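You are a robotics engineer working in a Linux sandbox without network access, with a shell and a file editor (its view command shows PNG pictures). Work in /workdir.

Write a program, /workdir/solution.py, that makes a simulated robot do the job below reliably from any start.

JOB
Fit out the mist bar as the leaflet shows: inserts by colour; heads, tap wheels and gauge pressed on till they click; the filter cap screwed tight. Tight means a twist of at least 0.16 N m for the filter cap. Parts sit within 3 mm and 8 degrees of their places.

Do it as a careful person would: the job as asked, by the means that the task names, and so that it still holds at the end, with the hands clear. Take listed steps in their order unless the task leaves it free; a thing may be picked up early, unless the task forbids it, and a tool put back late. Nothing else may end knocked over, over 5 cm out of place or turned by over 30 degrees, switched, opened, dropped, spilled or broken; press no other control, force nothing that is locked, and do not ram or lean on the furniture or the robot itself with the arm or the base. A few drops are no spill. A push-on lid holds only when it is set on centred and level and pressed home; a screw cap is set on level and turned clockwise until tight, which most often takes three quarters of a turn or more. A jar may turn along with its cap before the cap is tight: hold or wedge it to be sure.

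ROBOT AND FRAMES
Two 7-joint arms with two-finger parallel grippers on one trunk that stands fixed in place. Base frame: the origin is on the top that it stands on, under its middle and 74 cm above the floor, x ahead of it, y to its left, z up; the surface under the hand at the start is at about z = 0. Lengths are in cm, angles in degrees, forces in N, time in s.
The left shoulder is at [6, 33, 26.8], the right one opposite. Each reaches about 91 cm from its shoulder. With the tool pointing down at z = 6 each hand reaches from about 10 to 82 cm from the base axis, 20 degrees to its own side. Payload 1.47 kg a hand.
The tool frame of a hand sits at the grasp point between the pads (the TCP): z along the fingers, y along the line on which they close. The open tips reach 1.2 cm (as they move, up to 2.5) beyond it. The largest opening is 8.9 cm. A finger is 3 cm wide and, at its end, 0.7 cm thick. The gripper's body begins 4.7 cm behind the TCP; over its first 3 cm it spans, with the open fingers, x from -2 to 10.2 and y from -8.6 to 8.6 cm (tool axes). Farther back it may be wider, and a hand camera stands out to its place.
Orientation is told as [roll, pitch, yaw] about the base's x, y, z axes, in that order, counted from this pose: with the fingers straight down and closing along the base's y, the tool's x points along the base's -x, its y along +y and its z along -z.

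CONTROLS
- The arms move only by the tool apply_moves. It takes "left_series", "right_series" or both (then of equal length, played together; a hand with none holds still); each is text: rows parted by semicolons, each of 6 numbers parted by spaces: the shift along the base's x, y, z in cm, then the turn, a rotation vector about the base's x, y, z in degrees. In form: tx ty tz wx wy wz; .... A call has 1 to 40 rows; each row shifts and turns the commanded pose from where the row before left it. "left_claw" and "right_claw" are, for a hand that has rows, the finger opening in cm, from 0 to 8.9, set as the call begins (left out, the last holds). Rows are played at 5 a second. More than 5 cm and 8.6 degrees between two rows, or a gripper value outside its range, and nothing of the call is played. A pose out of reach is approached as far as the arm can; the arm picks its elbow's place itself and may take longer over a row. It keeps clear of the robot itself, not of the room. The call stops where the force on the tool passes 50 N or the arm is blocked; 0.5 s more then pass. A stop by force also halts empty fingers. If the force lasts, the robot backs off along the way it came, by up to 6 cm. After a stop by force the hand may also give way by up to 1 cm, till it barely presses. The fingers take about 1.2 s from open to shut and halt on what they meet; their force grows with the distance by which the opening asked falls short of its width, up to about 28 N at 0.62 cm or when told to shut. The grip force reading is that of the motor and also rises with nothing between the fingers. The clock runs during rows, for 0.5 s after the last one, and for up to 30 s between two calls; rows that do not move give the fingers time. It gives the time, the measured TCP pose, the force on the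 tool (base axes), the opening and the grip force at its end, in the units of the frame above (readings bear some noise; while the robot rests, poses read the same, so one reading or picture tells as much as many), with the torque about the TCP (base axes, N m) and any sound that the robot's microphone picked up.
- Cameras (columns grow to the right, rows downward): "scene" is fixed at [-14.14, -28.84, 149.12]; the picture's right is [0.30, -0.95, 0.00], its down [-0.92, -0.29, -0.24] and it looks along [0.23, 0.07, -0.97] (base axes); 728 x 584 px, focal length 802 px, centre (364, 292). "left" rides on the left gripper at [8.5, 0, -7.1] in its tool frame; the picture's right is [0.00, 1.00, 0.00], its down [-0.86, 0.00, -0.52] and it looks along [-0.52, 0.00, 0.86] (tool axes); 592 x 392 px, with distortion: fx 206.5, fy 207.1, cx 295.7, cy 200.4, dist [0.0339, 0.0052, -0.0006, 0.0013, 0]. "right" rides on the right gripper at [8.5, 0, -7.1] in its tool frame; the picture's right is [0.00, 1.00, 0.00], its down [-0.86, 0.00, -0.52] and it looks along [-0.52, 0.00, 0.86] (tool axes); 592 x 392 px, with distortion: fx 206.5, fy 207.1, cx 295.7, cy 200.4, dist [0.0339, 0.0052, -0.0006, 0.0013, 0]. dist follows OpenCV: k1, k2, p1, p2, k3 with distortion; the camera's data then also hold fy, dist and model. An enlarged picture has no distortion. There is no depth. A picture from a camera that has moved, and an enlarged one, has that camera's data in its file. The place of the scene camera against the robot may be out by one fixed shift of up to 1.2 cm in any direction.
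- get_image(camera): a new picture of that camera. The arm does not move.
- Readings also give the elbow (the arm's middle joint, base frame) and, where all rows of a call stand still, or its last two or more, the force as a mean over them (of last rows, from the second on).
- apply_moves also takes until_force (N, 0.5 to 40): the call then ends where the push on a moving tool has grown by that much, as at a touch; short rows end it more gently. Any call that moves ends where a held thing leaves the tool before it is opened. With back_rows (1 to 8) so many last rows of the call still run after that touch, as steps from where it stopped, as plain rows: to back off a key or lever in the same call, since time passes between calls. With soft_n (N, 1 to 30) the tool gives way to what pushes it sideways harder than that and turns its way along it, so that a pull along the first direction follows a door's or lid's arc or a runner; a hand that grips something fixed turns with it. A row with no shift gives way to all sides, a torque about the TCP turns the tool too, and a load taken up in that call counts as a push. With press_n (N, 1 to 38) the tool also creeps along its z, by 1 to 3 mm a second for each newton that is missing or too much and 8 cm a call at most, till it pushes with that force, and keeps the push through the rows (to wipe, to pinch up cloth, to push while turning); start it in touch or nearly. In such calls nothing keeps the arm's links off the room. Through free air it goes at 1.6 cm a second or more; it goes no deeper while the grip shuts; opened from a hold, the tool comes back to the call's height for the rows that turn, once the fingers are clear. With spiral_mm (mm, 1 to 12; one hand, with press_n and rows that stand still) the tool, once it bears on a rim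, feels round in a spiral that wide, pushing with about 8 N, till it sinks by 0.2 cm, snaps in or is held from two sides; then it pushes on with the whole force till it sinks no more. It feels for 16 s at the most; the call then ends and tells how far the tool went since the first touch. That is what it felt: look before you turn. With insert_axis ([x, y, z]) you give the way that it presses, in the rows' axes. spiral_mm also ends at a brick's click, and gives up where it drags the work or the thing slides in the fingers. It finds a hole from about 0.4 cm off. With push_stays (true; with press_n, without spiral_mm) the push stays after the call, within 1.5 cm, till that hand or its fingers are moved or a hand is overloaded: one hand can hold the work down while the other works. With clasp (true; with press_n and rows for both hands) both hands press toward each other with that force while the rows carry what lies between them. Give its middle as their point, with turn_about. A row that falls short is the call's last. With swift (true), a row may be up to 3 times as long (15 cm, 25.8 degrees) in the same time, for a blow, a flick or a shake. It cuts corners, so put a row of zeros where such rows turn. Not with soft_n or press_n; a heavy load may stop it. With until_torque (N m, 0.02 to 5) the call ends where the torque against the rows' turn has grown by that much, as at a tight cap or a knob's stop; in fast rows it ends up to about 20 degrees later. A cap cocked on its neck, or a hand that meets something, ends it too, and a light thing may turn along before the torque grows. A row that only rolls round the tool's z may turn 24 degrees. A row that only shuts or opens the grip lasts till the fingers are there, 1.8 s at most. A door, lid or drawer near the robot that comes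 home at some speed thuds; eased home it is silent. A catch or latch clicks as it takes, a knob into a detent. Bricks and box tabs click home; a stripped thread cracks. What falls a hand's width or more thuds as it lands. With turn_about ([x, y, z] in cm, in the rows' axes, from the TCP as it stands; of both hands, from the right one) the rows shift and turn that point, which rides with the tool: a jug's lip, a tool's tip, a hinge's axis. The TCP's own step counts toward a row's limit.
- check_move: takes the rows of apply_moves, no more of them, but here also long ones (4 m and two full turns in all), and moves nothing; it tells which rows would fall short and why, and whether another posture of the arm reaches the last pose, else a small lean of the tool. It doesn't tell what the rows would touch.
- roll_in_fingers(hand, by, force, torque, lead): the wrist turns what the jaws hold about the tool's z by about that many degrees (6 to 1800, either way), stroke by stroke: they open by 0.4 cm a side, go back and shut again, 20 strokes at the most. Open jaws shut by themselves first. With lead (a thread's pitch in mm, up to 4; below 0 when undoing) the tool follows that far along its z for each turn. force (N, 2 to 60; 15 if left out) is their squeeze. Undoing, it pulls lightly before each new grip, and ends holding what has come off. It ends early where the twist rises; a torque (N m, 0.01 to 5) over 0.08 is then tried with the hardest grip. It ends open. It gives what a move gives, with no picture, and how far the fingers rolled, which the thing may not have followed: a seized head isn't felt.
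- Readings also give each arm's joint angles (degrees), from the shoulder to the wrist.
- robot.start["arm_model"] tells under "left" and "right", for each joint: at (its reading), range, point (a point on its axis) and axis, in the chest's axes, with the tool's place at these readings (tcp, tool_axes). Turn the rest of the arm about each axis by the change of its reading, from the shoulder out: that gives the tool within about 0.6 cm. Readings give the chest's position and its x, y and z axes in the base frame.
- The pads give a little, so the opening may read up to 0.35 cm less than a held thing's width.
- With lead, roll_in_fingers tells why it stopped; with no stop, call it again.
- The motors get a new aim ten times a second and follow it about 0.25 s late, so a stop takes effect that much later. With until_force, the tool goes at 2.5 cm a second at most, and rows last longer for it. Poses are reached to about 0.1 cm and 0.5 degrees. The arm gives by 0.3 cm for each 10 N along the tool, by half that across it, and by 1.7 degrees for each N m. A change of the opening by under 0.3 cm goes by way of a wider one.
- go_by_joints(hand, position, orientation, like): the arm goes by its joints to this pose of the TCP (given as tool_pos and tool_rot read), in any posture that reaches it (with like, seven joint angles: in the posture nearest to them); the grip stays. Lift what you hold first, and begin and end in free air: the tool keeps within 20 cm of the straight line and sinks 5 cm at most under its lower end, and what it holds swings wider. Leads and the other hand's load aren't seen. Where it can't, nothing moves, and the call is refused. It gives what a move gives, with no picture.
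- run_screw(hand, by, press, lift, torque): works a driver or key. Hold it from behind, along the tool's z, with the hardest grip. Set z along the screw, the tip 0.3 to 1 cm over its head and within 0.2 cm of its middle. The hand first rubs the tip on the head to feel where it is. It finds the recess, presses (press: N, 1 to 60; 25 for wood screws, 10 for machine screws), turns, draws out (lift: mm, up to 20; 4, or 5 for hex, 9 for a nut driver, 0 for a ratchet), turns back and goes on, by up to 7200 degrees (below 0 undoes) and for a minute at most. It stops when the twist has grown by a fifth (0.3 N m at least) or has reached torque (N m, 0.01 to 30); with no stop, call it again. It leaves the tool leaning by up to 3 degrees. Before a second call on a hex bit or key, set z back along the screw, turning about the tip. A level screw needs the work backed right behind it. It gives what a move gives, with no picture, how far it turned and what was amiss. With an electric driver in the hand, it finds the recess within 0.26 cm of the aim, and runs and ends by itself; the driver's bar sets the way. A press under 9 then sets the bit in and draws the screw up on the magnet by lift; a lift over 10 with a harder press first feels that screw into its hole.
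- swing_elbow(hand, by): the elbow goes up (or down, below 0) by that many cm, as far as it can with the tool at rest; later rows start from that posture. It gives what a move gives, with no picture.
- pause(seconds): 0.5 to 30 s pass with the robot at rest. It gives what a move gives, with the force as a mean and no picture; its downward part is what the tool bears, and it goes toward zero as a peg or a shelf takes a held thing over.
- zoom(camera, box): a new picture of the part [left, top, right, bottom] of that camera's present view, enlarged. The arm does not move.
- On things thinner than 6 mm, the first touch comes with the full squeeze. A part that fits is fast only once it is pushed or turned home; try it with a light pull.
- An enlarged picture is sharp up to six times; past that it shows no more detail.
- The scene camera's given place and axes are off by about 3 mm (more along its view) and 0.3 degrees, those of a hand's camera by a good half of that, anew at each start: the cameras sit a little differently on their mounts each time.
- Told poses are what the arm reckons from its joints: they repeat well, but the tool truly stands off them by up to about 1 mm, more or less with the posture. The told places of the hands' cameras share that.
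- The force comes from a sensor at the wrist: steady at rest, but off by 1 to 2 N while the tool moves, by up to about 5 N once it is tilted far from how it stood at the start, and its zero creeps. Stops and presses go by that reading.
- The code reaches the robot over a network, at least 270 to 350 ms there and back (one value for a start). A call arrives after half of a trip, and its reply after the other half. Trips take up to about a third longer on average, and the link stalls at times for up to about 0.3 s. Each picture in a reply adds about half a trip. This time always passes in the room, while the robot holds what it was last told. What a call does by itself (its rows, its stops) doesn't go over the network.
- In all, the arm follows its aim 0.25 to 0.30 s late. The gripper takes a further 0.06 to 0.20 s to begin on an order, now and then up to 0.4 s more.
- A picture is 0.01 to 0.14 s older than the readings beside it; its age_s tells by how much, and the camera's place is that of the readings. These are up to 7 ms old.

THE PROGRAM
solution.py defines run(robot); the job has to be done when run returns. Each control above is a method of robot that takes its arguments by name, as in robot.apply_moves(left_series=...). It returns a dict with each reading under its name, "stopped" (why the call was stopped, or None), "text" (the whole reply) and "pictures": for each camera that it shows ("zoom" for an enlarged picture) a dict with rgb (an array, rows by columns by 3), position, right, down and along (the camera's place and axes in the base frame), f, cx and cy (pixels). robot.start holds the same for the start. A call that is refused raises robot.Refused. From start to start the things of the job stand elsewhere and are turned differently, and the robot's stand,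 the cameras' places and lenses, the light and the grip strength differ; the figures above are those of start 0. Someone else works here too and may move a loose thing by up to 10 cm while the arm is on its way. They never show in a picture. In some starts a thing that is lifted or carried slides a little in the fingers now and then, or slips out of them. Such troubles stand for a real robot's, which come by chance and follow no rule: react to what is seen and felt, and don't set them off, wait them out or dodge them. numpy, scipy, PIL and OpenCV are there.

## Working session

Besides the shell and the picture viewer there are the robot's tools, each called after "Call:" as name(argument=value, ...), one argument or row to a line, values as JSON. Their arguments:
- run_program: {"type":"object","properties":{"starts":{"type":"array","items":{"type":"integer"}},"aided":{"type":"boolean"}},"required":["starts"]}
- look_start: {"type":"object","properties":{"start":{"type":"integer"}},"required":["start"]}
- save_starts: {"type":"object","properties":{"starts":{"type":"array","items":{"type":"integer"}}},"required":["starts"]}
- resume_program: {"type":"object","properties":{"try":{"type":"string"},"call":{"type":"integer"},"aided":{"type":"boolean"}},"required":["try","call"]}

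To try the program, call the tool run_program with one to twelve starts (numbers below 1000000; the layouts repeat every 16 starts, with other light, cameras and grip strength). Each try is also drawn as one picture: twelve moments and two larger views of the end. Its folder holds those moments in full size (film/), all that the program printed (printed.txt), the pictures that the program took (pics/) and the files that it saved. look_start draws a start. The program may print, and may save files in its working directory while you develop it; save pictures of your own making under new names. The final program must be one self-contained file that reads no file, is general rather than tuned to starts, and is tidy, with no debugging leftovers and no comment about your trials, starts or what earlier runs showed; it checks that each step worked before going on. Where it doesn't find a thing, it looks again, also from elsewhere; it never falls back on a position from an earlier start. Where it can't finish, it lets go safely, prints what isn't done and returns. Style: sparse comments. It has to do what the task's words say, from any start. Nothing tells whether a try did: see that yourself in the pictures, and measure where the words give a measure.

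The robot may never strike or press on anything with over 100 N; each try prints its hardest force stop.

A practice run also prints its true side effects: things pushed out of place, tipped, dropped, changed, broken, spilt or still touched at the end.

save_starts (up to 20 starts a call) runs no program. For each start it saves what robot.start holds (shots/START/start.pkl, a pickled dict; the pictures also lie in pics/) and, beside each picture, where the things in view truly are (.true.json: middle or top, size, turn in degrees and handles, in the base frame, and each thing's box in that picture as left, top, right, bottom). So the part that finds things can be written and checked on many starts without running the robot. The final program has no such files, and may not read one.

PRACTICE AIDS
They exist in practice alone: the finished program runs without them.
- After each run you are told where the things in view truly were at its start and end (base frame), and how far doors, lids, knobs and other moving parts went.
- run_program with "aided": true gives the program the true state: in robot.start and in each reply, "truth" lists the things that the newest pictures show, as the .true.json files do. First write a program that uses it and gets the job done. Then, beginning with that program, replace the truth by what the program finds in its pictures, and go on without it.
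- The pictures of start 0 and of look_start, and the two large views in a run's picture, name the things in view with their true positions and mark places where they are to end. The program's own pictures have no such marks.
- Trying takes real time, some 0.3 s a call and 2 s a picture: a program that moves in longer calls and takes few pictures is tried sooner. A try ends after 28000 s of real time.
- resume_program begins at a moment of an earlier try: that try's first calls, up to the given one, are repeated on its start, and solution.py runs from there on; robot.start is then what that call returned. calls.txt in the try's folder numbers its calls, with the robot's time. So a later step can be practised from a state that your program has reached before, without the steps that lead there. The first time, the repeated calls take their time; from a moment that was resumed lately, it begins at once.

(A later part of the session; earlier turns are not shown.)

```bash
cd /workdir; for k in 152 136; do echo "=== $k"; n=$(grep -n -E '^examine  R <red \[14' runs/030_start$k/log.txt | head -1 | cut -d: -f1); sed -n "$((n-3)),$((n+140))p" runs/030_start$k/log.txt | awk '/ check /{c++; if(c>3) next} !/ check /{c=0} {print}' | cut -c1-330 | head -48; done
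```

```text
=== 152
  #233 417.1 R [18.32 -34.52 21.71 183.44 -24.90] F[0.5, 0.4, 0.5] g0.00 j[4, -51, -5, 157, -5]  
  #234 pic
locate <red [14.81 -34.72 1.60] l0.2 h-45 s0.99> 1 -> <red [14.74 -34.73 1.50] l0.0 h-70 s1.00>
examine  R <red [14.72 -34.75 1.62] l0.3 h-109 s0.95> 183.67 False -> [<red [14.74 -34.73 1.50] l0.0 h-70 s1.00> []]
  #235 check R [[16.75 -34.60 11.00 183.80 -30.00] [16.75 -34.60 7.00 183.80 -30.00] [16.75 -34.60 3.57 183.80 -30.00]] l short: row 3, 4 (row 3: the arm would meet the robot's body; short by 3.5 cm and 0.0 degrees; another posture of the arm reaches the last pose)
  #236 check R [[24.27 -35.26 21.71 183.44 -24.90] [22.68 -35.48 11.00 183.80 -30.00] [16.75 -34.60 7.00 183.80 -30.00] [16.75 -34.60 3.57 183.80 -30.00]] l short: row 6 (row 6: the arm would meet the robot's body; short by 3.4 cm and 0.0 degrees; another posture of the arm reaches the last pose)
  #237 check R [[45.71 -37.90 21.71 183.44 0.00] [45.58 -38.88 11.00 183.80 0.00] [16.75 -34.60 11.00 183.80 -30.00] [16.75 -34.60 7.00 183.80 -30.00] [16.75 -34.60 3.57 183.80 -30.00]] l short: row 12, 13 (row 12: the arm would meet the robot's body; short by 3.5 cm and 0.0 degrees; another posture of the arm reaches the last p
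  #244 425.5 R [16.81 -34.67 7.02 183.80 -30.10] F[0.4, 0.3, 0.5] g2.80 j[4, -30, -8, 173, -7] {'right_claw': 2.800001345505843} 
  #245 pic
locate <red [14.74 -34.73 1.50] l0.0 h-70 s1.00> 2 -> <red [14.74 -34.75 1.50] l0.0 h-102 s0.97>
  #246 429.8 R [16.97 -34.59 3.80 183.80 -29.90] F[0.4, 0.1, 0.7] g2.80 j[4, -22, -8, 174, -7] {'until_force': 4} 
  #247 431.9 R [16.97 -34.59 3.81 183.80 -29.80] F[0.3, 0.1, 0.6] g1.20 j[4, -22, -8, 174, -7] {'right_claw': 0.0} 
pick  <red [14.74 -34.73 1.50] l0.0 h-70 s1.00> <red y8.8> [] -> <right [16.89 -34.61 3.83 183.67 -30.00] gap2.8 fin-30 e2 room0.05 held[-0.70 0.00 3.10]>
  #248 check R [[16.97 -34.59 13.50 183.80 -29.80] [21.81 -54.81 13.50 125.92 -30.00] [21.81 -54.81 5.90 125.92 -30.00] [21.81 -54.81 3.80 125.92 -30.00]] l short: row 1, 2 (row 1: the arm would meet the robot's body; short by 4.1 cm and 0.0 degrees; another posture of the arm reaches the last pose)
  #249 check R [[16.97 -34.59 13.50 183.80 -29.80] [32.73 -36.88 13.50 183.80 0.00] [25.10 -52.09 13.50 135.00 0.00] [21.81 -54.81 13.50 125.92 -30.00] [21.81 -54.81 5.90 125.92 -30.00] [21.81 -54.81 3.80 125.92 -30.00]] l short: row 1, 2 (row 1: the arm would meet the robot's body; short by 4.1 cm and 0.0 degrees; another postu
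  #250 check R [[16.97 -34.59 16.00 183.80 -29.80] [21.81 -54.81 16.00 125.92 -30.00] [21.81 -54.81 5.90 125.92 -30.00] [21.81 -54.81 3.80 125.92 -30.00]] l short: row 1, 2 (row 1: the arm would meet the robot's body; short by 5.3 cm and 0.0 degrees; another posture of the arm reaches the last pose)
!! there is no free spot to set a part down
  #288 check R [[16.97 -34.59 13.50 183.80 -29.80] [21.81 -54.81 13.50 125.92 -30.00] [21.81 -54.81 5.90 125.92 -30.00] [21.81 -54.81 3.80 125.92 -30.00]] l short: row 1, 2 (row 1: the arm would meet the robot's body; short by 4.1 cm and 0.0 degrees; another posture of the arm reaches the last pose)
  #289 check R [[16.97 -34.59 13.50 183.80 -29.80] [32.73 -36.88 13.50 183.80 0.00] [25.10 -52.09 13.50 135.00 0.00] [21.81 -54.81 13.50 125.92 -30.00] [21.81 -54.81 5.90 125.92 -30.00] [21.81 -54.81 3.80 125.92 -30.00]] l short: row 1, 2 (row 1: the arm would meet the robot's body; short by 4.1 cm and 0.0 degrees; another postu
  #290 check R [[16.97 -34.59 16.00 183.80 -29.80] [21.81 -54.81 16.00 125.92 -30.00] [21.81 -54.81 5.90 125.92 -30.00] [21.81 -54.81 3.80 125.92 -30.00]] l short: row 1, 2 (row 1: the arm would meet the robot's body; short by 5.3 cm and 0.0 degrees; another posture of the arm reaches the last pose)
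!! there is no free spot to set a part down
  #328 check R [[16.97 -34.59 13.50 183.80 -29.80] [21.81 -54.81 13.50 125.92 -30.00] [21.81 -54.81 5.90 125.92 -30.00] [21.81 -54.81 3.80 125.92 -30.00]] l short: row 1, 2 (row 1: the arm would meet the robot's body; short by 4.1 cm and 0.0 degrees; another posture of the arm reaches the last pose)
  #329 check R [[16.97 -34.59 13.50 183.80 -29.80] [32.73 -36.88 13.50 183.80 0.00] [25.10 -52.09 13.50 135.00 0.00] [21.81 -54.81 13.50 125.92 -30.00] [21.81 -54.81 5.90 125.92 -30.00] [21.81 -54.81 3.80 125.92 -30.00]] l short: row 1, 2 (row 1: the arm would meet the robot's body; short by 4.1 cm and 0.0 degrees; another postu
  #330 check R [[16.97 -34.59 16.00 183.80 -29.80] [21.81 -54.81 16.00 125.92 -30.00] [21.81 -54.81 5.90 125.92 -30.00] [21.81 -54.81 3.80 125.92 -30.00]] l short: row 1, 2 (row 1: the arm would meet the robot's body; short by 5.3 cm and 0.0 degrees; another posture of the arm reaches the last pose)
!! there is no free spot to set a part down
  #368 check R [[16.97 -34.59 13.50 183.80 -29.80] [21.81 -54.81 13.50 125.92 -30.00] [21.81 -54.81 5.90 125.92 -30.00] [21.81 -54.81 3.80 125.92 -30.00]] l short: row 1, 2 (row 1: the arm would meet the robot's body; short by 4.1 cm and 0.0 degrees; another posture of the arm reaches the last pose)
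  #369 check R [[16.97 -34.59 13.50 183.80 -29.80] [32.73 -36.88 13.50 183.80 0.00] [25.10 -52.09 13.50 135.00 0.00] [21.81 -54.81 13.50 125.92 -30.00] [21.81 -54.81 5.90 125.92 -30.00] [21.81 -54.81 3.80 125.92 -30.00]] l short: row 1, 2 (row 1: the arm would meet the robot's body; short by 4.1 cm and 0.0 degrees; another postu
  #370 check R [[16.97 -34.59 16.00 183.80 -29.80] [21.81 -54.81 16.00 125.92 -30.00] [21.81 -54.81 5.90 125.92 -30.00] [21.81 -54.81 3.80 125.92 -30.00]] l short: row 1, 2 (row 1: the arm would meet the robot's body; short by 5.3 cm and 0.0 degrees; another posture of the arm reaches the last pose)
=== 136
  #251 454.6 R [18.26 -34.22 21.59 184.52 -25.10] F[0.4, 0.6, -0.4] g0.00 j[-22, -53, 16, 157, 5]  
  #252 pic
locate <red [14.71 -34.62 1.52] l0.3 h5 s0.96> 1 -> <red [14.70 -34.62 1.50] l0.0 h3 s0.98>
examine  R <red [14.73 -34.64 1.60] l0.2 h-109 s0.94> 184.46 False -> [<red [14.70 -34.62 1.50] l0.0 h3 s0.98> []]
  #253 check R [[16.70 -34.46 11.00 184.54 -30.00] [16.70 -34.46 7.00 184.54 -30.00] [16.70 -34.46 3.57 184.54 -30.00]] l short: row 3, 4 (row 3: the arm would meet the robot's body; short by 3.5 cm and 0.0 degrees; another posture of the arm reaches the last pose)
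  #254 check R [[24.23 -34.81 21.59 184.52 -25.10] [22.64 -35.27 11.00 184.54 -30.00] [16.70 -34.46 7.00 184.54 -30.00] [16.70 -34.46 3.57 184.54 -30.00]] l short: row 6 (row 6: the arm would meet the robot's body; short by 3.5 cm and 0.0 degrees; another posture of the arm reaches the last pose)
  #255 check R [[45.79 -36.93 21.59 184.52 0.00] [45.62 -38.38 11.00 184.54 0.00] [16.70 -34.46 11.00 184.54 -30.00] [16.70 -34.46 7.00 184.54 -30.00] [16.70 -34.46 3.57 184.54 -30.00]] l short: row 12, 13 (row 12: the arm would meet the robot's body; short by 3.5 cm and 0.0 degrees; another posture of the arm reaches the last p
  #266 464.7 R [16.64 -35.60 7.05 154.60 -30.30] F[0.3, 0.8, -0.2] g2.79 j[-35, -31, 19, 173, 12] {'right_claw': 2.8000018413915666} 
  #267 pic
locate <red [14.70 -34.62 1.50] l0.0 h3 s0.98> 2 -> <red [14.70 -34.61 1.50] l0.0 h66 s0.97>
  #268 468.6 R [16.66 -35.49 3.75 154.65 -29.70] F[0.3, 0.7, -0.1] g2.79 j[-35, -23, 20, 175, 13] {'until_force': 4} 
  #269 470.7 R [16.64 -35.49 3.75 154.60 -29.60] F[0.2, 0.8, -0.4] g1.20 j[-35, -23, 20, 175, 13] {'right_claw': 0.0} 
pick  <red [14.70 -34.62 1.50] l0.0 h3 s0.98> <red y8.8> [] -> <right [16.65 -35.54 3.83 154.58 -30.00] gap2.8 fin-30 e2 room-0.15 held[-0.70 0.00 3.10]>
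  #270 check R [[16.64 -35.49 13.50 154.60 -29.60] [21.76 -54.73 13.50 125.99 -30.00] [21.76 -54.73 5.83 125.99 -30.00] [21.76 -54.73 3.73 125.99 -30.00]] l short: row 1, 2 (row 1: the arm would meet the robot's body; short by 4.1 cm and 0.0 degrees; another posture of the arm reaches the last pose)
  #271 check R [[16.64 -35.49 13.50 154.60 -29.60] [32.28 -39.13 13.50 154.60 0.00] [25.07 -52.10 13.50 135.00 0.00] [21.76 -54.73 13.50 125.99 -30.00] [21.76 -54.73 5.83 125.99 -30.00] [21.76 -54.73 3.73 125.99 -30.00]] l short: row 1, 2 (row 1: the arm would meet the robot's body; short by 4.1 cm and 0.0 degrees; another postu
  #272 check R [[16.64 -35.49 16.00 154.60 -29.60] [21.76 -54.73 16.00 125.99 -30.00] [21.76 -54.73 5.83 125.99 -30.00] [21.76 -54.73 3.73 125.99 -30.00]] l short: row 1, 2 (row 1: the arm would meet the robot's body; short by 5.4 cm and 0.0 degrees; another posture of the arm reaches the last pose)
!! there is no free spot to set a part down
  #310 check R [[16.64 -35.49 13.50 154.60 -29.60] [21.76 -54.73 13.50 125.99 -30.00] [21.76 -54.73 5.83 125.99 -30.00] [21.76 -54.73 3.73 125.99 -30.00]] l short: row 1, 2 (row 1: the arm would meet the robot's body; short by 4.1 cm and 0.0 degrees; another posture of the arm reaches the last pose)
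  #311 check R [[16.64 -35.49 13.50 154.60 -29.60] [32.28 -39.13 13.50 154.60 0.00] [25.07 -52.10 13.50 135.00 0.00] [21.76 -54.73 13.50 125.99 -30.00] [21.76 -54.73 5.83 125.99 -30.00] [21.76 -54.73 3.73 125.99 -30.00]] l short: row 1, 2 (row 1: the arm would meet the robot's body; short by 4.1 cm and 0.0 degrees; another postu
  #312 check R [[16.64 -35.49 16.00 154.60 -29.60] [21.76 -54.73 16.00 125.99 -30.00] [21.76 -54.73 5.83 125.99 -30.00] [21.76 -54.73 3.73 125.99 -30.00]] l short: row 1, 2 (row 1: the arm would meet the robot's body; short by 5.4 cm and 0.0 degrees; another posture of the arm reaches the last pose)
!! there is no free spot to set a part down
  #350 check R [[16.64 -35.49 13.50 154.60 -29.60] [21.76 -54.73 13.50 125.99 -30.00] [21.76 -54.73 5.83 125.99 -30.00] [21.76 -54.73 3.73 125.99 -30.00]] l short: row 1, 2 (row 1: the arm would meet the robot's body; short by 4.1 cm and 0.0 degrees; another posture of the arm reaches the last pose)
  #351 check R [[16.64 -35.49 13.50 154.60 -29.60] [32.28 -39.13 13.50 154.60 0.00] [25.07 -52.10 13.50 135.00 0.00] [21.76 -54.73 13.50 125.99 -30.00] [21.76 -54.73 5.83 125.99 -30.00] [21.76 -54.73 3.73 125.99 -30.00]] l short: row 1, 2 (row 1: the arm would meet the robot's body; short by 4.1 cm and 0.0 degrees; another postu
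  #352 check R [[16.64 -35.49 16.00 154.60 -29.60] [21.76 -54.73 16.00 125.99 -30.00] [21.76 -54.73 5.83 125.99 -30.00] [21.76 -54.73 3.73 125.99 -30.00]] l short: row 1, 2 (row 1: the arm would meet the robot's body; short by 5.4 cm and 0.0 degrees; another posture of the arm reaches the last pose)
```

```bash
cd /workdir; for d in runs/02[124]_start{56,72,88,40,24} runs/019_start40 runs/01*_start{8,24}; do [ -f $d/log.txt ] && { echo "== $d"; grep -A4 -E '^pick  <red \[14' $d/log.txt | grep -v ' pic$' | cut -c1-230; }; done 2>/dev/null | head -40
```

```text
== runs/021_start56
== runs/022_start72
pick  <red [14.76 -34.79 1.50] l0.0 h15 s1.00> <red y8.8> [] -> <right [16.61 -35.74 3.75 153.23 -25.00] gap2.8 fin-25 e2 room0.27 held[-0.90 0.00 2.90]>
  #241 435.8 R [20.02 -56.27 5.78 120.98 -24.70] F[-1.2, 0.2, 0.4] g1.20 j[-26, 1, -32, 147, 0]  
in_fingers <red [18.96 -54.52 3.54] l0.4 h90 s0.00> -> <red [18.90 -54.65 3.50] l0.4 h90 s0.85>
measure_held <red [-0.83 0.12 2.89] l155.0 h-180 s0.85> tilt -25.0
== runs/019_start40
pick  <red [14.74 -34.90 1.50] l0.0 h148 s0.98> <red y8.8> [  ] -> <right [16.39 -35.86 3.70 150.00 -25.00] gap2.8 fin-25 e1 room0.34 held[-0.80 0.00 2.80]>
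  #404 check R [[16.49 -35.91 13.50 150.36 -24.90] [31.44 -25.42 13.50 196.56 -25.00] [31.44 -25.42 6.00 196.56 -25.00] [31.44 -25.42 3.90 196.56 -25.00]] l short: row 1, 2 (row 1: the arm would meet the robot's body; short by 4.0
  #406 554.5 R [31.47 -25.41 6.03 196.48 -24.90] F[1.0, 1.1, 0.3] g1.20 j[-35, -1, 52, 148, 1]  
in_fingers <red [29.54 -25.99 3.63] l0.2 h135 s0.00> -> <red [29.52 -26.07 3.70] l0.2 h137 s0.85>
== runs/016_start24
```

```bash
cd /workdir/dev; cat p7_job.py
```

```text
# ---------------------------------------------------------------- the job

TIME_LIMIT = 2400  # s
TRAVEL_FLOOR = 6.5  # above any loose part
CAP_TWIST, CAP_PITCH_MM, CAP_SEAT = 0.24, 2, 4.6


@dataclass(eq=False)
class Slot:
    kind: str
    x: float
    y: float
    mouth: float  # height at which the part begins to go on
    seat: float = BAR_TOP

    @property
    def clicks(self):
        return self.kind in ("wheel", "head", "gauge")

    def shares_place(self, other):
        return (self.x, self.y) == (other.x, other.y)


def slots(bar):
    """The places in the leaflet's order."""
    row = [(k - 2) * PITCH for k in range(5)]
    return ([Slot("wheel", STEM_ROW, y, STEM_TOP) for y in row]
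            + [Slot(colour, 0, y, SOCKET_TOP) for colour, y in zip(bar.colours, row)]
            + [Slot("head", 0, y, SOCKET_TOP) for y in row]
            + [Slot("gauge", *GAUGE_STEM, STEM_TOP), Slot("screen", *NECK, NECK_TOP),
               Slot("cap", *NECK, NECK_TOP, CAP_SEAT)])


class Bench:
    """What stands on the table, and how the arms move and look among it."""

    def __init__(self, robot):
        self.arms = [Arm(robot, name) for name in ("left", "right")]
        self.stands = [pillar(arm.base, r, height) for arm in self.arms for r, height in ((6.5, 1), (5, 24))]
        self.stands.append(pillar(np.array([-2.0, 0, 0]), 5, 40))
        self.bar, self.furniture, self.loose, self.filled, self.overview = None, [], [], [], []

    @property
    def fitted(self):
        return [standing(slot.kind, self.bar.at(slot.x, slot.y, slot.seat)) for slot in self.filled]

    @property
    def fixtures(self):
        return self.stands + self.furniture + self.fitted + (self.bar.blocks() if self.bar else [])

    def obstacles(self, *without):
        return self.fixtures + [part for part in self.loose if part not in without]

    def nearest_arm(self, point):
        return min(self.arms, key=lambda arm: flat(point, arm.base))

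    def routes(self, arm, goal, gap):
        """Lists of waypoints over everything on the way, the lowest first."""
        start, obstacles = arm.pose, self.obstacles()

        def room(pose, floor=TRAVEL_FLOOR):
            return arm.clearance(pose, gap, obstacles, arm.held, floor)

        def above(pose, height, aside):
            away = (pose[:3] - self.nearest_arm(pose).base) * [1, 1, 0]
            shift = aside * unit(away) * (np.linalg.norm(away) < 26)
            return np.r_[pose[:2] + shift[:2], max(pose[2], height), pose[3:]]

        def in_front(pose, radius):
            azimuth = np.clip(arm.azimuth(pose), -45, 45)
            return np.r_[(arm.base + radius * heading(azimuth))[:2], pose[2], azimuth + arm.twist(pose), 0]

        for height, radius, aside in itertools.product((11, 13.5, 16, 20, 26, 34), (0, 40, 27), (0, 6)):
            ends = [above(pose, height, aside) for pose in (start, goal)]
            slants = [(low, high) for low, high in zip((start, goal), ends) if flat(low, high) > 0]
            stops = ends[:1] + [in_front(end, radius) for end in ends if radius] + ends[1:]
            steps = [ends[0]]
            for stop in stops[1:]:
                steps += arm.path(steps[-1], stop, 3, 12)
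            if ((slants or not aside) and all(map(arm.within_reach, steps[4:-1]))
                    and all(arm.lowest(p, gap) > TRAVEL_FLOOR + 0.8 for p in ends)
                    and all(room(p, -9) > min(room(low, -9), 0.2) - 0.1
                            for low, high in slants for p in np.linspace(low, high, 12))
                    and all(room(p) > 0.8 for p in steps[2:-1])):
                stops = [start] + stops + [goal]
                yield [b for a, b in zip(stops, stops[1:]) if np.abs(a - b).max() > 0.01] or [goal]

    def wrist_clear(self, arm, pose):
        """Whether the wrist, turned as it is now, would have room at that pose."""
        points = arm.housing(pose, arm.roll)
        room = [thing.distance(points).min() for thing in self.obstacles() if thing not in self.stands]
        return pose[4] < STEEP or min(points[:, 2].min() - LEVELS[1], *room) > HOUSING_RADIUS

    def sink(self, arm, goal, last):
        """Lowers a steep hand in steps while the wrist would have room at the last pose; else takes it away."""
        for pose in arm.path(arm.pose, goal, 3, 18):
            if not self.wrist_clear(arm, last):
                self.park(arm)
                return False
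            arm.go(pose)
        return True

    def touch_down(self, arm, *goals, **options):
        if not self.wrist_clear(arm, goals[-1]):
            self.park(arm)
            raise Stuck(f"the {arm.name} wrist has no room")
        return arm.feel(*goals, **options)

    def move(self, arm, goal, gap=None, then=()):
        """Goes to the goal by a route from which the arm can go on to `then`; false where there is none."""
        for stops in itertools.islice(self.routes(arm, goal, max(arm.gap, gap or 0)), 4):
            if arm.reaches(*stops, *then):
                if goal[4] >= STEEP:
                    arm.go(arm.pose, *stops[:-1], gap=gap)
                    return self.sink(arm, goal, [goal, *then][-1])
                arm.go(*stops, gap=gap)
                return True
        return False

    def park(self, arm):
        if arm.parked:
            return
        for _ in range(3):
            if self.move(arm, np.r_[arm.base + [24, 21 * arm.side, 32], 135 * arm.side, 0]):
                break
            arm.back_off()
        else:
            raise Stuck(f"the {arm.name} arm cannot get out of the way")
        arm.parked = True
        if arm.tangled:
            arm.untangle()

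    def travel(self, arm, goal, gap=None, then=()):
        """Moves one arm, with the other out of its way; false where it cannot get there."""
        self.park(next(other for other in self.arms if other is not arm))
        if arm.tangled:
            if arm.held and self.move(arm, goal, gap, then):
                return True
            self.park(arm)
        return self.move(arm, goal, gap, then)

    def look(self, arm, point, yaw, tilt=0, distance=22, zoom=2.2):
        """A picture of the point from the free viewpoint that is nearest to the one asked for."""
        options = itertools.product(range(-180, 180, 15), {tilt, 0, 20, -15, -25}, (0, 5, 12))
        obstacles, refused = self.obstacles(), []
        for turn, lean, farther in sorted(options, key=lambda o: abs(o[0]) + 2 * abs(o[1] - tilt) + 6 * o[2]):
            pose = arm.viewpoint(point, yaw + turn, lean, distance + farther)
            if (len(refused) < 6 and all(np.abs(pose - other).sum() > 25 for other in refused)
                    and arm.within_reach(pose) and arm.clearance(pose, arm.gap, obstacles, floor=TRAVEL_FLOOR) > 1.2):
                if self.travel(arm, pose):
                    view = arm.picture(point, zoom)
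                    view.fixtures = self.fixtures
                    return view
                refused.append(pose)
        raise Stuck("there is no free viewpoint")

    def wide_looks(self, arm, requests):
        """Pictures for those of the (point, yaw, tilt, distance) that can be taken."""
        views = []
        for request in requests:
            with suppress(Stuck):
                views.append(self.look(arm, *request, zoom=1.8))
        return views

    def survey(self):
        """Finds everything on the table, and calibrates both hand cameras on the bar."""
        for arm in self.arms:
            arm.play(arm.rows([np.r_[arm.position[:2], 36, arm.pose[3:]]], 4, 8))
        for x in (35, 46, 26):
            views = {arm: self.wide_looks(arm, [(np.array([x, arm.side * y, 0]), 90 * arm.side, 7, 46)
                                                for y in (59, 42, 25, 8)]) for arm in self.arms}
            self.overview = sum(views.values(), [])
            bar = find_bar(self.overview)
            if bar:
                break
        else:
            raise Stuck("the bar was not found")
        self.bar, self.furniture = bar, find_leaflet(self.overview, bar) + find_cloth(self.overview)
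        for arm in reversed(self.arms):
            views[arm] += self.wide_looks(arm, [(bar.at(-1, 0, BAR_TOP), bar.yaw + arm.side * yaw, *rest)
                                                for yaw, *rest in ((90, -25, 17), (180, 0, 24), (270, -25, 17))])
            for view in views[arm]:
                view.fix = arm.fix
            for reach in (0.6, 0.6, 1.0, 0.6):
                self.bar, share = fit_bar(self.bar, views[arm], 1.0, reach, fix=arm.fix)
                if share > 0.75:
                    break
        for view in self.overview:
            view.fixtures = self.fixtures
        self.loose = find_parts(self.overview)

    def update(self, view):
        """Brings the list of loose parts in line with a new picture; returns the parts that it shows."""
        found = find_parts([view])
        self.loose = [part for part in self.loose if view.masked[view.pixels(view.project(part.centre))]
                      or not -1 < match(part, [view], 0.45).score < 0.1]
        for part in found:
            if part.score > 0.45 and not any(flat(part.centre, known.centre) < 1.5 for known in self.loose):
                self.loose.append(part)
        return found

    def glance(self, point, again=False):
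        """Takes note of the parts around a point; a second look is from another side and includes the cloth."""
        arm = self.nearest_arm(point)
        for view in self.wide_looks(arm, [(point * [1, 1, 0], (210 if again else 90) * arm.side, 7, 32)]):
            view.fixtures = [thing for thing in view.fixtures if not again or thing.give == 1]
            self.update(view)

    def search(self, kind, last):
        """Looks over the table, beginning where the part was last, until one shows."""
        grid = [np.array([x, y, 0.0]) for x in (14, 34, 54) for y in self.bar.origin[1] + np.arange(-54, 60, 16)]
        grid.sort(key=lambda point: flat(point, last))
        for again, point in itertools.product((False, True), [last] + grid):
            self.glance(point, again)
            if any(part.kind == kind for part in self.loose):
                return
        raise Missing(f"no {named(kind)} is to be found")

    def examine(self, arm, part, yaw, thorough):
        """Measures a loose part from close by, and from two sides unless it plainly stands."""
        views = [self.look(arm, part.centre, yaw)]
        found = [p for p in self.update(views[0]) if p.kind == part.kind and flat(p.centre, part.centre) < 1.5]
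        self.loose = [p for p in self.loose if p is not part and p not in found]
        solid = locate((found + [part])[0], views)
        if not found and (solid.score < 0.7 or flat(solid.centre, part.centre) > 0.7):
            raise Lost(part.kind, part.centre)
        self.loose.append(solid)
        if thorough or solid.lean > 8 or solid.score < 0.6:
            views += [self.look(arm, solid.centre, bearing(solid.axis) + side, -30, 24, 3) for side in (0, 180)]
            solid = locate(solid, views)
        if solid.shape.bore:
            low, high = (hollowness(solid, views, height) for height in (0, solid.shape.height))
            if (0.2 if high is None else high) > (0.2 if low is None else low):
                solid = locate(solid.flipped(), views)
        self.loose[-1] = solid
        return solid, views


class Job(Bench):
    def __init__(self, robot):
        super().__init__(robot)
        self.failed, self.unreached, self.last_seen = [], [], {}

    def fitting_yaw(self, arm):
        return self.bar.yaw + 90 * arm.side

    def serves(self, arm, slot):
        return (self.unreached.count((arm, slot)) < 2
                and arm.within_reach(np.r_[self.bar.at(slot.x, slot.y, 13), self.fitting_yaw(arm), 0]))

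    def direct(self, grasp, slot):
        return grasp.final_tilt == 0 and not grasp.lying and self.serves(grasp.arm, slot)

    def failures(self, part):
        return sum(flat(grasp.pose, part.centre) < 3 for grasp in self.failed)

    def ranked_grasps(self, part, slot):
        def merit(grasp):
            arm = grasp.arm
            fitting = np.r_[self.bar.at(slot.x, slot.y), self.fitting_yaw(arm), 0]
            tried = sum(ramp(grasp.unlike(other), 30, 0) for other in self.failed if flat(grasp.pose, other.pose) < 3)
            return (grasp.merit + 1.5 * self.direct(grasp, slot) - 1.5 * tried
                    - 0.002 * abs(arm.twist(grasp.pose) - arm.twist(fitting)))

        return sorted(grasps(part, self.arms, self.obstacles(part)), key=merit, reverse=True)

    def in_the_way(self, part):
        """The loose parts that stand where a hand would best be to take this one."""
        best = sorted(grasps(part, self.arms, self.fixtures), key=lambda grasp: -grasp.merit)[:6]
        return [other for grasp in best for other in self.loose
                if other is not part and grasp.arm.clearance(grasp.pose, grasp.gap, [other]) < min(grasp.room, 0.2)]

    def choose(self, slot):
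        """The part to take next with its grasps: one for the slot, or else one that hinders it."""
        target = self.bar.at(slot.x, slot.y)
        if all(part.kind != slot.kind for part in self.loose):
            self.search(slot.kind, self.last_seen.get(slot.kind, target))
        parts = sorted((p for p in self.loose if p.kind == slot.kind), key=lambda p: (
            0.02 * flat(p.centre, target) + 2 * (p.lean > 8) + 4 * (p.score < 0.45) + 0.7 * self.failures(p)))
        hindering = [other for other in self.in_the_way(parts[0]) if self.failures(other) < 4]
        for part in hindering + parts if self.failures(parts[0]) >= 4 else parts + hindering:
            options = self.ranked_grasps(part, slot)
            if options:
                return part, options
        return parts[0], []

    def hover(self, part, slot):
        """Brings a hand over the part, ready for the best grasp that it can reach; returns that grasp."""
        refused = []
        for grasp in self.ranked_grasps(part, slot):
            if len(refused) < 8 and all(grasp.unlike(other) >= 25 for other in refused):
                self.failed.append(grasp)
                height = max(grasp.pose[2], part.centre[2] + part.depth + 4)
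                if self.travel(grasp.arm, np.r_[grasp.pose[:2], height, grasp.pose[3:]], grasp.gap, [grasp.pose]):
                    return grasp
                refused.append(grasp)
        raise Stuck(f"there is no way to grip the {named(part.kind)}")

    def handy(self, part, slot):
        """Whether a part that rests so is easy to take further."""
        return any(grasp.room > 0.6 and grasp.arm.stretch(grasp.pose) > CRAMPED + 1
                   and (self.direct(grasp, slot) if part.lean < 10 else not grasp.lying)
                   for grasp in grasps(part, self.arms, self.obstacles()))

    def resting_places(self, arm, tilt, slot):
        """Poses that set the held part on a level, free spot from where it can go on to the slot."""
        start, held, obstacles = arm.pose, arm.held, self.obstacles()
        points = np.array([(x, y, 0.0) for x in np.arange(16, 50, 1.5) for y in np.arange(-56, 56, 1.5)])
        free = np.min([thing.distance(points + UP * 0.5) for thing in obstacles], axis=0) - held.shape.radius
        away = np.array([np.linalg.norm(points - a.base, axis=1) for a in self.arms])
        served = away[[self.serves(a, slot) for a in self.arms]].min(0, initial=np.inf) < 61
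        carry = np.linalg.norm(points[:, :2] - start[:2], axis=1)
        keep = served & (away.min(0) > 24.5) & (free > 3) & (carry >= (0 if held.kind == slot.kind else 15))
        cost = (carry[keep] / 30 - np.minimum(free[keep], 6) / 3
                + 8 * np.maximum(roughness(self.overview, points[keep]), 0.2))
        gap = 2 * held.shape.radius + 1.4
        twists = [t for t in range(30, 360, 30) if tilt < VERY_STEEP or abs(t - 180) > 75]  # these keep the wrist up
        offered = []
        for point in points[keep][np.argsort(cost)[:200]]:
            for twist in sorted(twists, key=lambda twist: abs(twist - arm.twist(start))):
                pose = pose_for(held, point, arm.azimuth(point) + twist, tilt)
                if (all(flat(pose, other) > 6 or abs(turned(pose[3] - other[3])) > 75 for other in offered)
                        and arm.within_reach(pose) and arm.stretch(pose) < 58
                        and arm.clearance(pose, gap, obstacles) > 1
                        and self.handy(held.moved(attitude(*pose[3:]), pose[:3]), slot)):
                    offered.append(pose)
                    yield pose

    def rake(self, arm, part):
        """One finger has landed on a board's edge: draws the part away from that side."""
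        pose, across, unloaded = arm.pose, arm.rotation[:, 1], arm.reading("moment")
        arm.play([np.r_[0, 0, -0.3, 0, 0, 0]] + [np.zeros(6)] * 3)
        away = -across * np.sign(np.cross(UP, arm.reading("moment") - unloaded) @ across)
        arm.play([np.r_[0, 0, 0.4, 0, 0, 0]])
        goal = pose + np.r_[(arm.gap / 2 + 1.4) * away + 0.1 * UP, 0, 0]
        if arm.clearance(goal, arm.gap, self.obstacles(part)) > 0:
            arm.feel(goal, force=5)
            part.centre = part.centre + (arm.position - pose[:3]) * [1, 1, 0] - 0.8 * away

    def pick(self, part, slot, views):
        """Hovers over the part, checks its place once more, and grips it; returns the grasp."""
        grasp = self.hover(part, slot)
        arm = grasp.arm
        view = arm.picture(part.centre, 2.2)
        self.loose.remove(part)
        part = locate(part, views + [view])
        if fit_solid(part, [view], [0.2, 0.2, 0.001, 0.01, 0.01, 0.01], 0.2).score < 0.3:
            raise Lost(part.kind, part.centre)
        self.loose.append(part)
        options = [g for g in grasps(part, [arm], self.obstacles(part)) if g.unlike(grasp) < 15]
        if not options:
            raise Stuck(f"the {named(part.kind)} does not rest as it seemed to")
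        grasp = min(options, key=grasp.unlike)
        if abs(arm.gap - grasp.gap) > 0.3:
            arm.grip(grasp.gap)
        overhead = np.r_[grasp.pose[:2], arm.position[2] - 0.3, grasp.pose[3:]]
        touched = self.touch_down(arm, overhead, grasp.pose, force=4)
        short = np.linalg.norm(arm.position - grasp.pose[:3])
        if short > min(0.65, part.shape.radius / 2):
            if touched and part.lean > 60 and short < LEVELS[1]:
                self.rake(arm, part)
            raise Stuck(f"the fingers did not get down around the {named(part.kind)}")
        if touched:
            arm.play([np.r_[0, 0, 0.08, 0, 0, 0]])
        arm.grip(0)
        self.loose.remove(part)
        arm.held = Solid(part.kind, (part.centre - arm.position) @ arm.rotation * [1, 0, 1], grasp.held.axis)
        if not arm.holding():
            arm.held = None
            arm.grip(grasp.gap)
            raise Lost(part.kind, part.centre)
        self.failed.pop()
        return grasp

    def measure_held(self, arm, view):
        if not arm.holding():
            raise Stuck(f"the {named(arm.held.kind)} left the fingers")
        axes = arm.rotation
        arm.held = in_fingers(arm.carried(), view, axes).moved(axes.T, -arm.position @ axes)

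    def release(self, arm, extra):
        arm.held = None
        arm.play([np.zeros(6)] * 5, arm.gap + extra)

    def carry_aside(self, arm, tilt, slot):
        """Brings the held part over a resting place; returns the pose that sets it down level there."""
        for pose in itertools.islice(self.resting_places(arm, tilt, slot), 10):
            if self.travel(arm, pose + [0, 0, LEVELS[1] + 1.2, 0, 0], then=[pose]):
                point = arm.carried().centre * [1, 1, 0]
                self.measure_held(arm, arm.picture(arm.carried().centre, 2.5))
                tilt = np.clip(level_tilt(arm.held, tilt), LOWEST_TILT - 3, HIGHEST_TILT + 3)
                return pose_for(arm.held, point, pose[3], tilt)
        raise Stuck("there is no free spot to set a part down")

    def set_down(self, arm, tilt, slot):
        pose = self.carry_aside(arm, tilt, slot)
        if abs(pose[4] - tilt) > 8:
            pose = self.carry_aside(arm, pose[4], slot)
        self.touch_down(arm, pose + [0, 0, LEVELS[1] + 0.7, 0, 0], pose - [0, 0, 0.4, 0, 0], force=2.5, stride=0.2)
        self.loose.append(arm.carried())
        self.loose[-1].score = 1.0
        self.release(arm, 1.4)

    def align(self, arm, slot, height):
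        """Measures the held part and the bar in one picture; returns the pose with its foot on the slot at z = 0."""
        yaw = self.fitting_yaw(arm)
        pose = pose_for(arm.held, self.bar.at(slot.x, slot.y), yaw, level_tilt(arm.held, 0))
        if not self.travel(arm, pose + [0, 0, height, 0, 0], then=[pose + [0, 0, slot.seat, 0, 0]]):
            self.unreached.append((arm, slot))
            raise Stuck(f"the {arm.name} arm has no way to the bar")
        view, hiding = arm.picture(arm.carried().at(0), 1.9), self.fitted + [arm.carried()]
        bar, share = fit_bar(self.bar, [view], 1.0, 0.5, hiding, view.fix)
        if share < 0.6 and slot.kind != "cap":
            bar, share = fit_bar(bar, [view], 1.0, 0.5, hiding, view.fix)
        if share < 0.15 and slot.kind != "cap":  # the cap hides most of the marks
            raise Lost("bar", bar.origin)
        if share < 0.4:
            bar, view.fix = self.bar, arm.fix
        self.measure_held(arm, view)
        tilt = level_tilt(arm.held, 0)
        if abs(tilt) > (3 if slot.kind == "cap" else 12):
            raise Stuck(f"the {named(slot.kind)} has turned in the fingers")
        return pose_for(arm.held, bar.at(slot.x, slot.y), yaw, tilt)

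    def enter(self, arm, slot):
        """Brings the held part past the slot's mouth; returns the pose with its foot at z = 0."""
        top = max([slot.mouth] + [s.seat + SHAPES[s.kind].height for s in self.filled if s.shares_place(slot)])
        inside = slot.mouth - (0.15 if slot.kind == "cap" else 0.55)
        for aside in (0, 0, 0.15, -0.15):
            pose = self.align(arm, slot, top + 2)
            pose[:3] += aside * heading(pose[3])
            if not arm.feel(pose + [0, 0, top + 0.6, 0, 0], force=6):
                arm.feel(pose + [0, 0, inside - 0.3, 0, 0], force=7 if slot.clicks else 3.5, stride=0.3)
            if inside < arm.position[2] - pose[2] < top + 0.35 and slot.kind != "cap" and arm.holding():
                arm.play([np.zeros(6)] * 3, press_n=12 if slot.clicks else 5, spiral_mm=4)
            if not arm.holding():
                raise Stuck(f"the {named(slot.kind)} left the fingers")
            if arm.position[2] - pose[2] < inside:
                return np.r_[arm.position[:2], pose[2:]]
        raise Stuck(f"the {named(slot.kind)} does not go on")

    def press(self, arm, slot, force):
        """Presses on the part's top with the closed fingertips; returns how far it stands above its seat."""
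        pose = np.r_[arm.position[:2], slot.seat + SHAPES[slot.kind].height + tip_reach(0), arm.pose[3], 0]
        arm.go(pose + [0, 0, 2.2, 0, 0])
        arm.grip(0)
        arm.feel(pose - [0, 0, 0.9, 0, 0], force=force, stride=0.25)
        return arm.position[2] - pose[2]

    def screw(self, arm, slot):
        """Rolls the cap on until the twist is reached; true if it is then down on its seat."""
        grip = np.r_[arm.position[:2], CAP_SEAT + 1.2 + tip_reach(arm.gap), arm.pose[3], 0]
        arm.held = None
        for _ in range(4):
            arm.call("roll_in_fingers", hand=arm.name, by=1440, force=30, torque=CAP_TWIST, lead=CAP_PITCH_MM)
            if "torque asked" in arm.state["text"]:
                return abs(self.press(arm, slot, 4)) < 0.25
            arm.grip(7)
            arm.feel(np.r_[grip[:3], arm.pose[3], 0], force=5)
        return False

    def retake(self, arm, slot, rise):
        """Grips a part again that stands proud on its slot."""
        shape = SHAPES[slot.kind]
        reach = tip_reach(2 * shape.radius) + shape.tips
        arm.play([np.r_[0, 0, 0.4, 0, 0, 0]] + [np.zeros(6)] * 4, 2 * shape.radius + 1.0)
        arm.feel(np.r_[arm.position[:2], slot.seat + rise + reach, arm.pose[3], 0], force=4)
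        arm.grip(0)
        arm.held = Solid(slot.kind, UP * (reach - shape.height / 2), -UP)

    def fit(self, arm, slot):
        """Puts the held part on; returns whether it is home."""
        arm.heard.clear()
        pose = self.enter(arm, slot)
        if slot.kind == "cap":
            return self.screw(arm, slot)
        deeper, force, leeway = (0.75, 17, 0.6) if slot.clicks else (0.3, 3.5, 0.35)
        arm.feel(pose + [0, 0, slot.seat - deeper, 0, 0], force=force, stride=0.25)
        if slot.clicks:
            if not arm.heard_click() and arm.carried().at(0)[2] > slot.seat + leeway:
                arm.play([np.zeros(6)] * 3, press_n=14, spiral_mm=3)
            if arm.heard_click():
                self.release(arm, 0.9)
                return True
            self.measure_held(arm, arm.picture(arm.carried().at(0), 1.9))
        if arm.carried().at(0)[2] < slot.seat + leeway:
            self.release(arm, 0.9)
            rise = self.press(arm, slot, 26 if slot.clicks else 3)
            if rise < -0.4:
                raise Lost(slot.kind, arm.position)
            if slot.clicks and arm.heard_click() or rise < (0.1 if slot.clicks else 0.3):
                return True
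            self.retake(arm, slot, rise)
        raise Stuck(f"the {named(slot.kind)} does not go down to its seat")

    def attempt(self, slot):
        """Takes a part one step toward the slot; returns whether it is home, or None while it is still loose."""
        part, options = self.choose(slot)
        arm = options[0].arm if options else self.nearest_arm(part.centre)
        part, views = self.examine(arm, part, options[0].pose[3] if options else 90 * arm.side, self.failures(part) > 0)
        grasp = self.pick(part, slot, views)
        if part.kind == slot.kind and self.direct(grasp, slot):
            return self.fit(grasp.arm, slot)
        return self.set_down(grasp.arm, grasp.final_tilt, slot)

    def empty_hands(self, slot):
        for arm in self.arms:
            if arm.holding():
                self.set_down(arm, level_tilt(arm.held, arm.pose[4]), slot)
            elif arm.held:
                kind, arm.held = arm.held.kind, None
                raise Lost(kind, arm.position)

    def fill(self, slot):
        """Keeps at the slot, taking up each mishap; returns whether its part is home."""
        strays = []
        for step in range(10):
            if max(arm.state["clock"] for arm in self.arms) > TIME_LIMIT:
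                break
            try:
                if step in (4, 7):  # the arm's posture may be the obstacle
                    for arm in self.arms:
                        self.park(arm)
                self.empty_hands(slot)
                while strays:
                    stray = strays.pop()
                    if stray.kind == "bar":
                        self.survey()
                    else:
                        self.glance(stray.place)
                home = self.attempt(slot)
                if home is not None:
                    self.filled.append(slot)
                    return home
            except Stuck as trouble:
                print(trouble)
                if isinstance(trouble, Missing):
                    break
                if isinstance(trouble, Lost):
                    strays.append(trouble)
                    self.last_seen[trouble.kind] = trouble.place
        return False

    def withdraw(self, slot):
        """Puts down whatever is still held, and takes both hands away."""
        with suppress(Stuck):
            self.empty_hands(slot)
        for arm in self.arms:
            with suppress(Stuck):
                if arm.held:
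                    if arm.pose[4] > STEEP:
                        self.park(arm)
                    arm.feel(arm.pose * [1, 1, 0, 1, 1], force=2.5)
                    self.release(arm, 1.4)
                self.park(arm)


def run(robot):
    job = Job(robot)
    try:
        job.survey()
    except Stuck as trouble:
        print(f"Nothing is done: {trouble}")
        return
    places, done = slots(job.bar), []
    for slot in 2 * places:
        beneath = [other for other in places[:places.index(slot)] if other.shares_place(slot)]
        if slot not in job.filled and all(other in done for other in beneath) and job.fill(slot):
            done.append(slot)
    job.withdraw(places[-1])
    for slot in places:
        if slot not in done:
            print(f"Not done: the {named(slot.kind)} {slot.y + 2 * PITCH:.1f} cm along the bar from the first socket")
```

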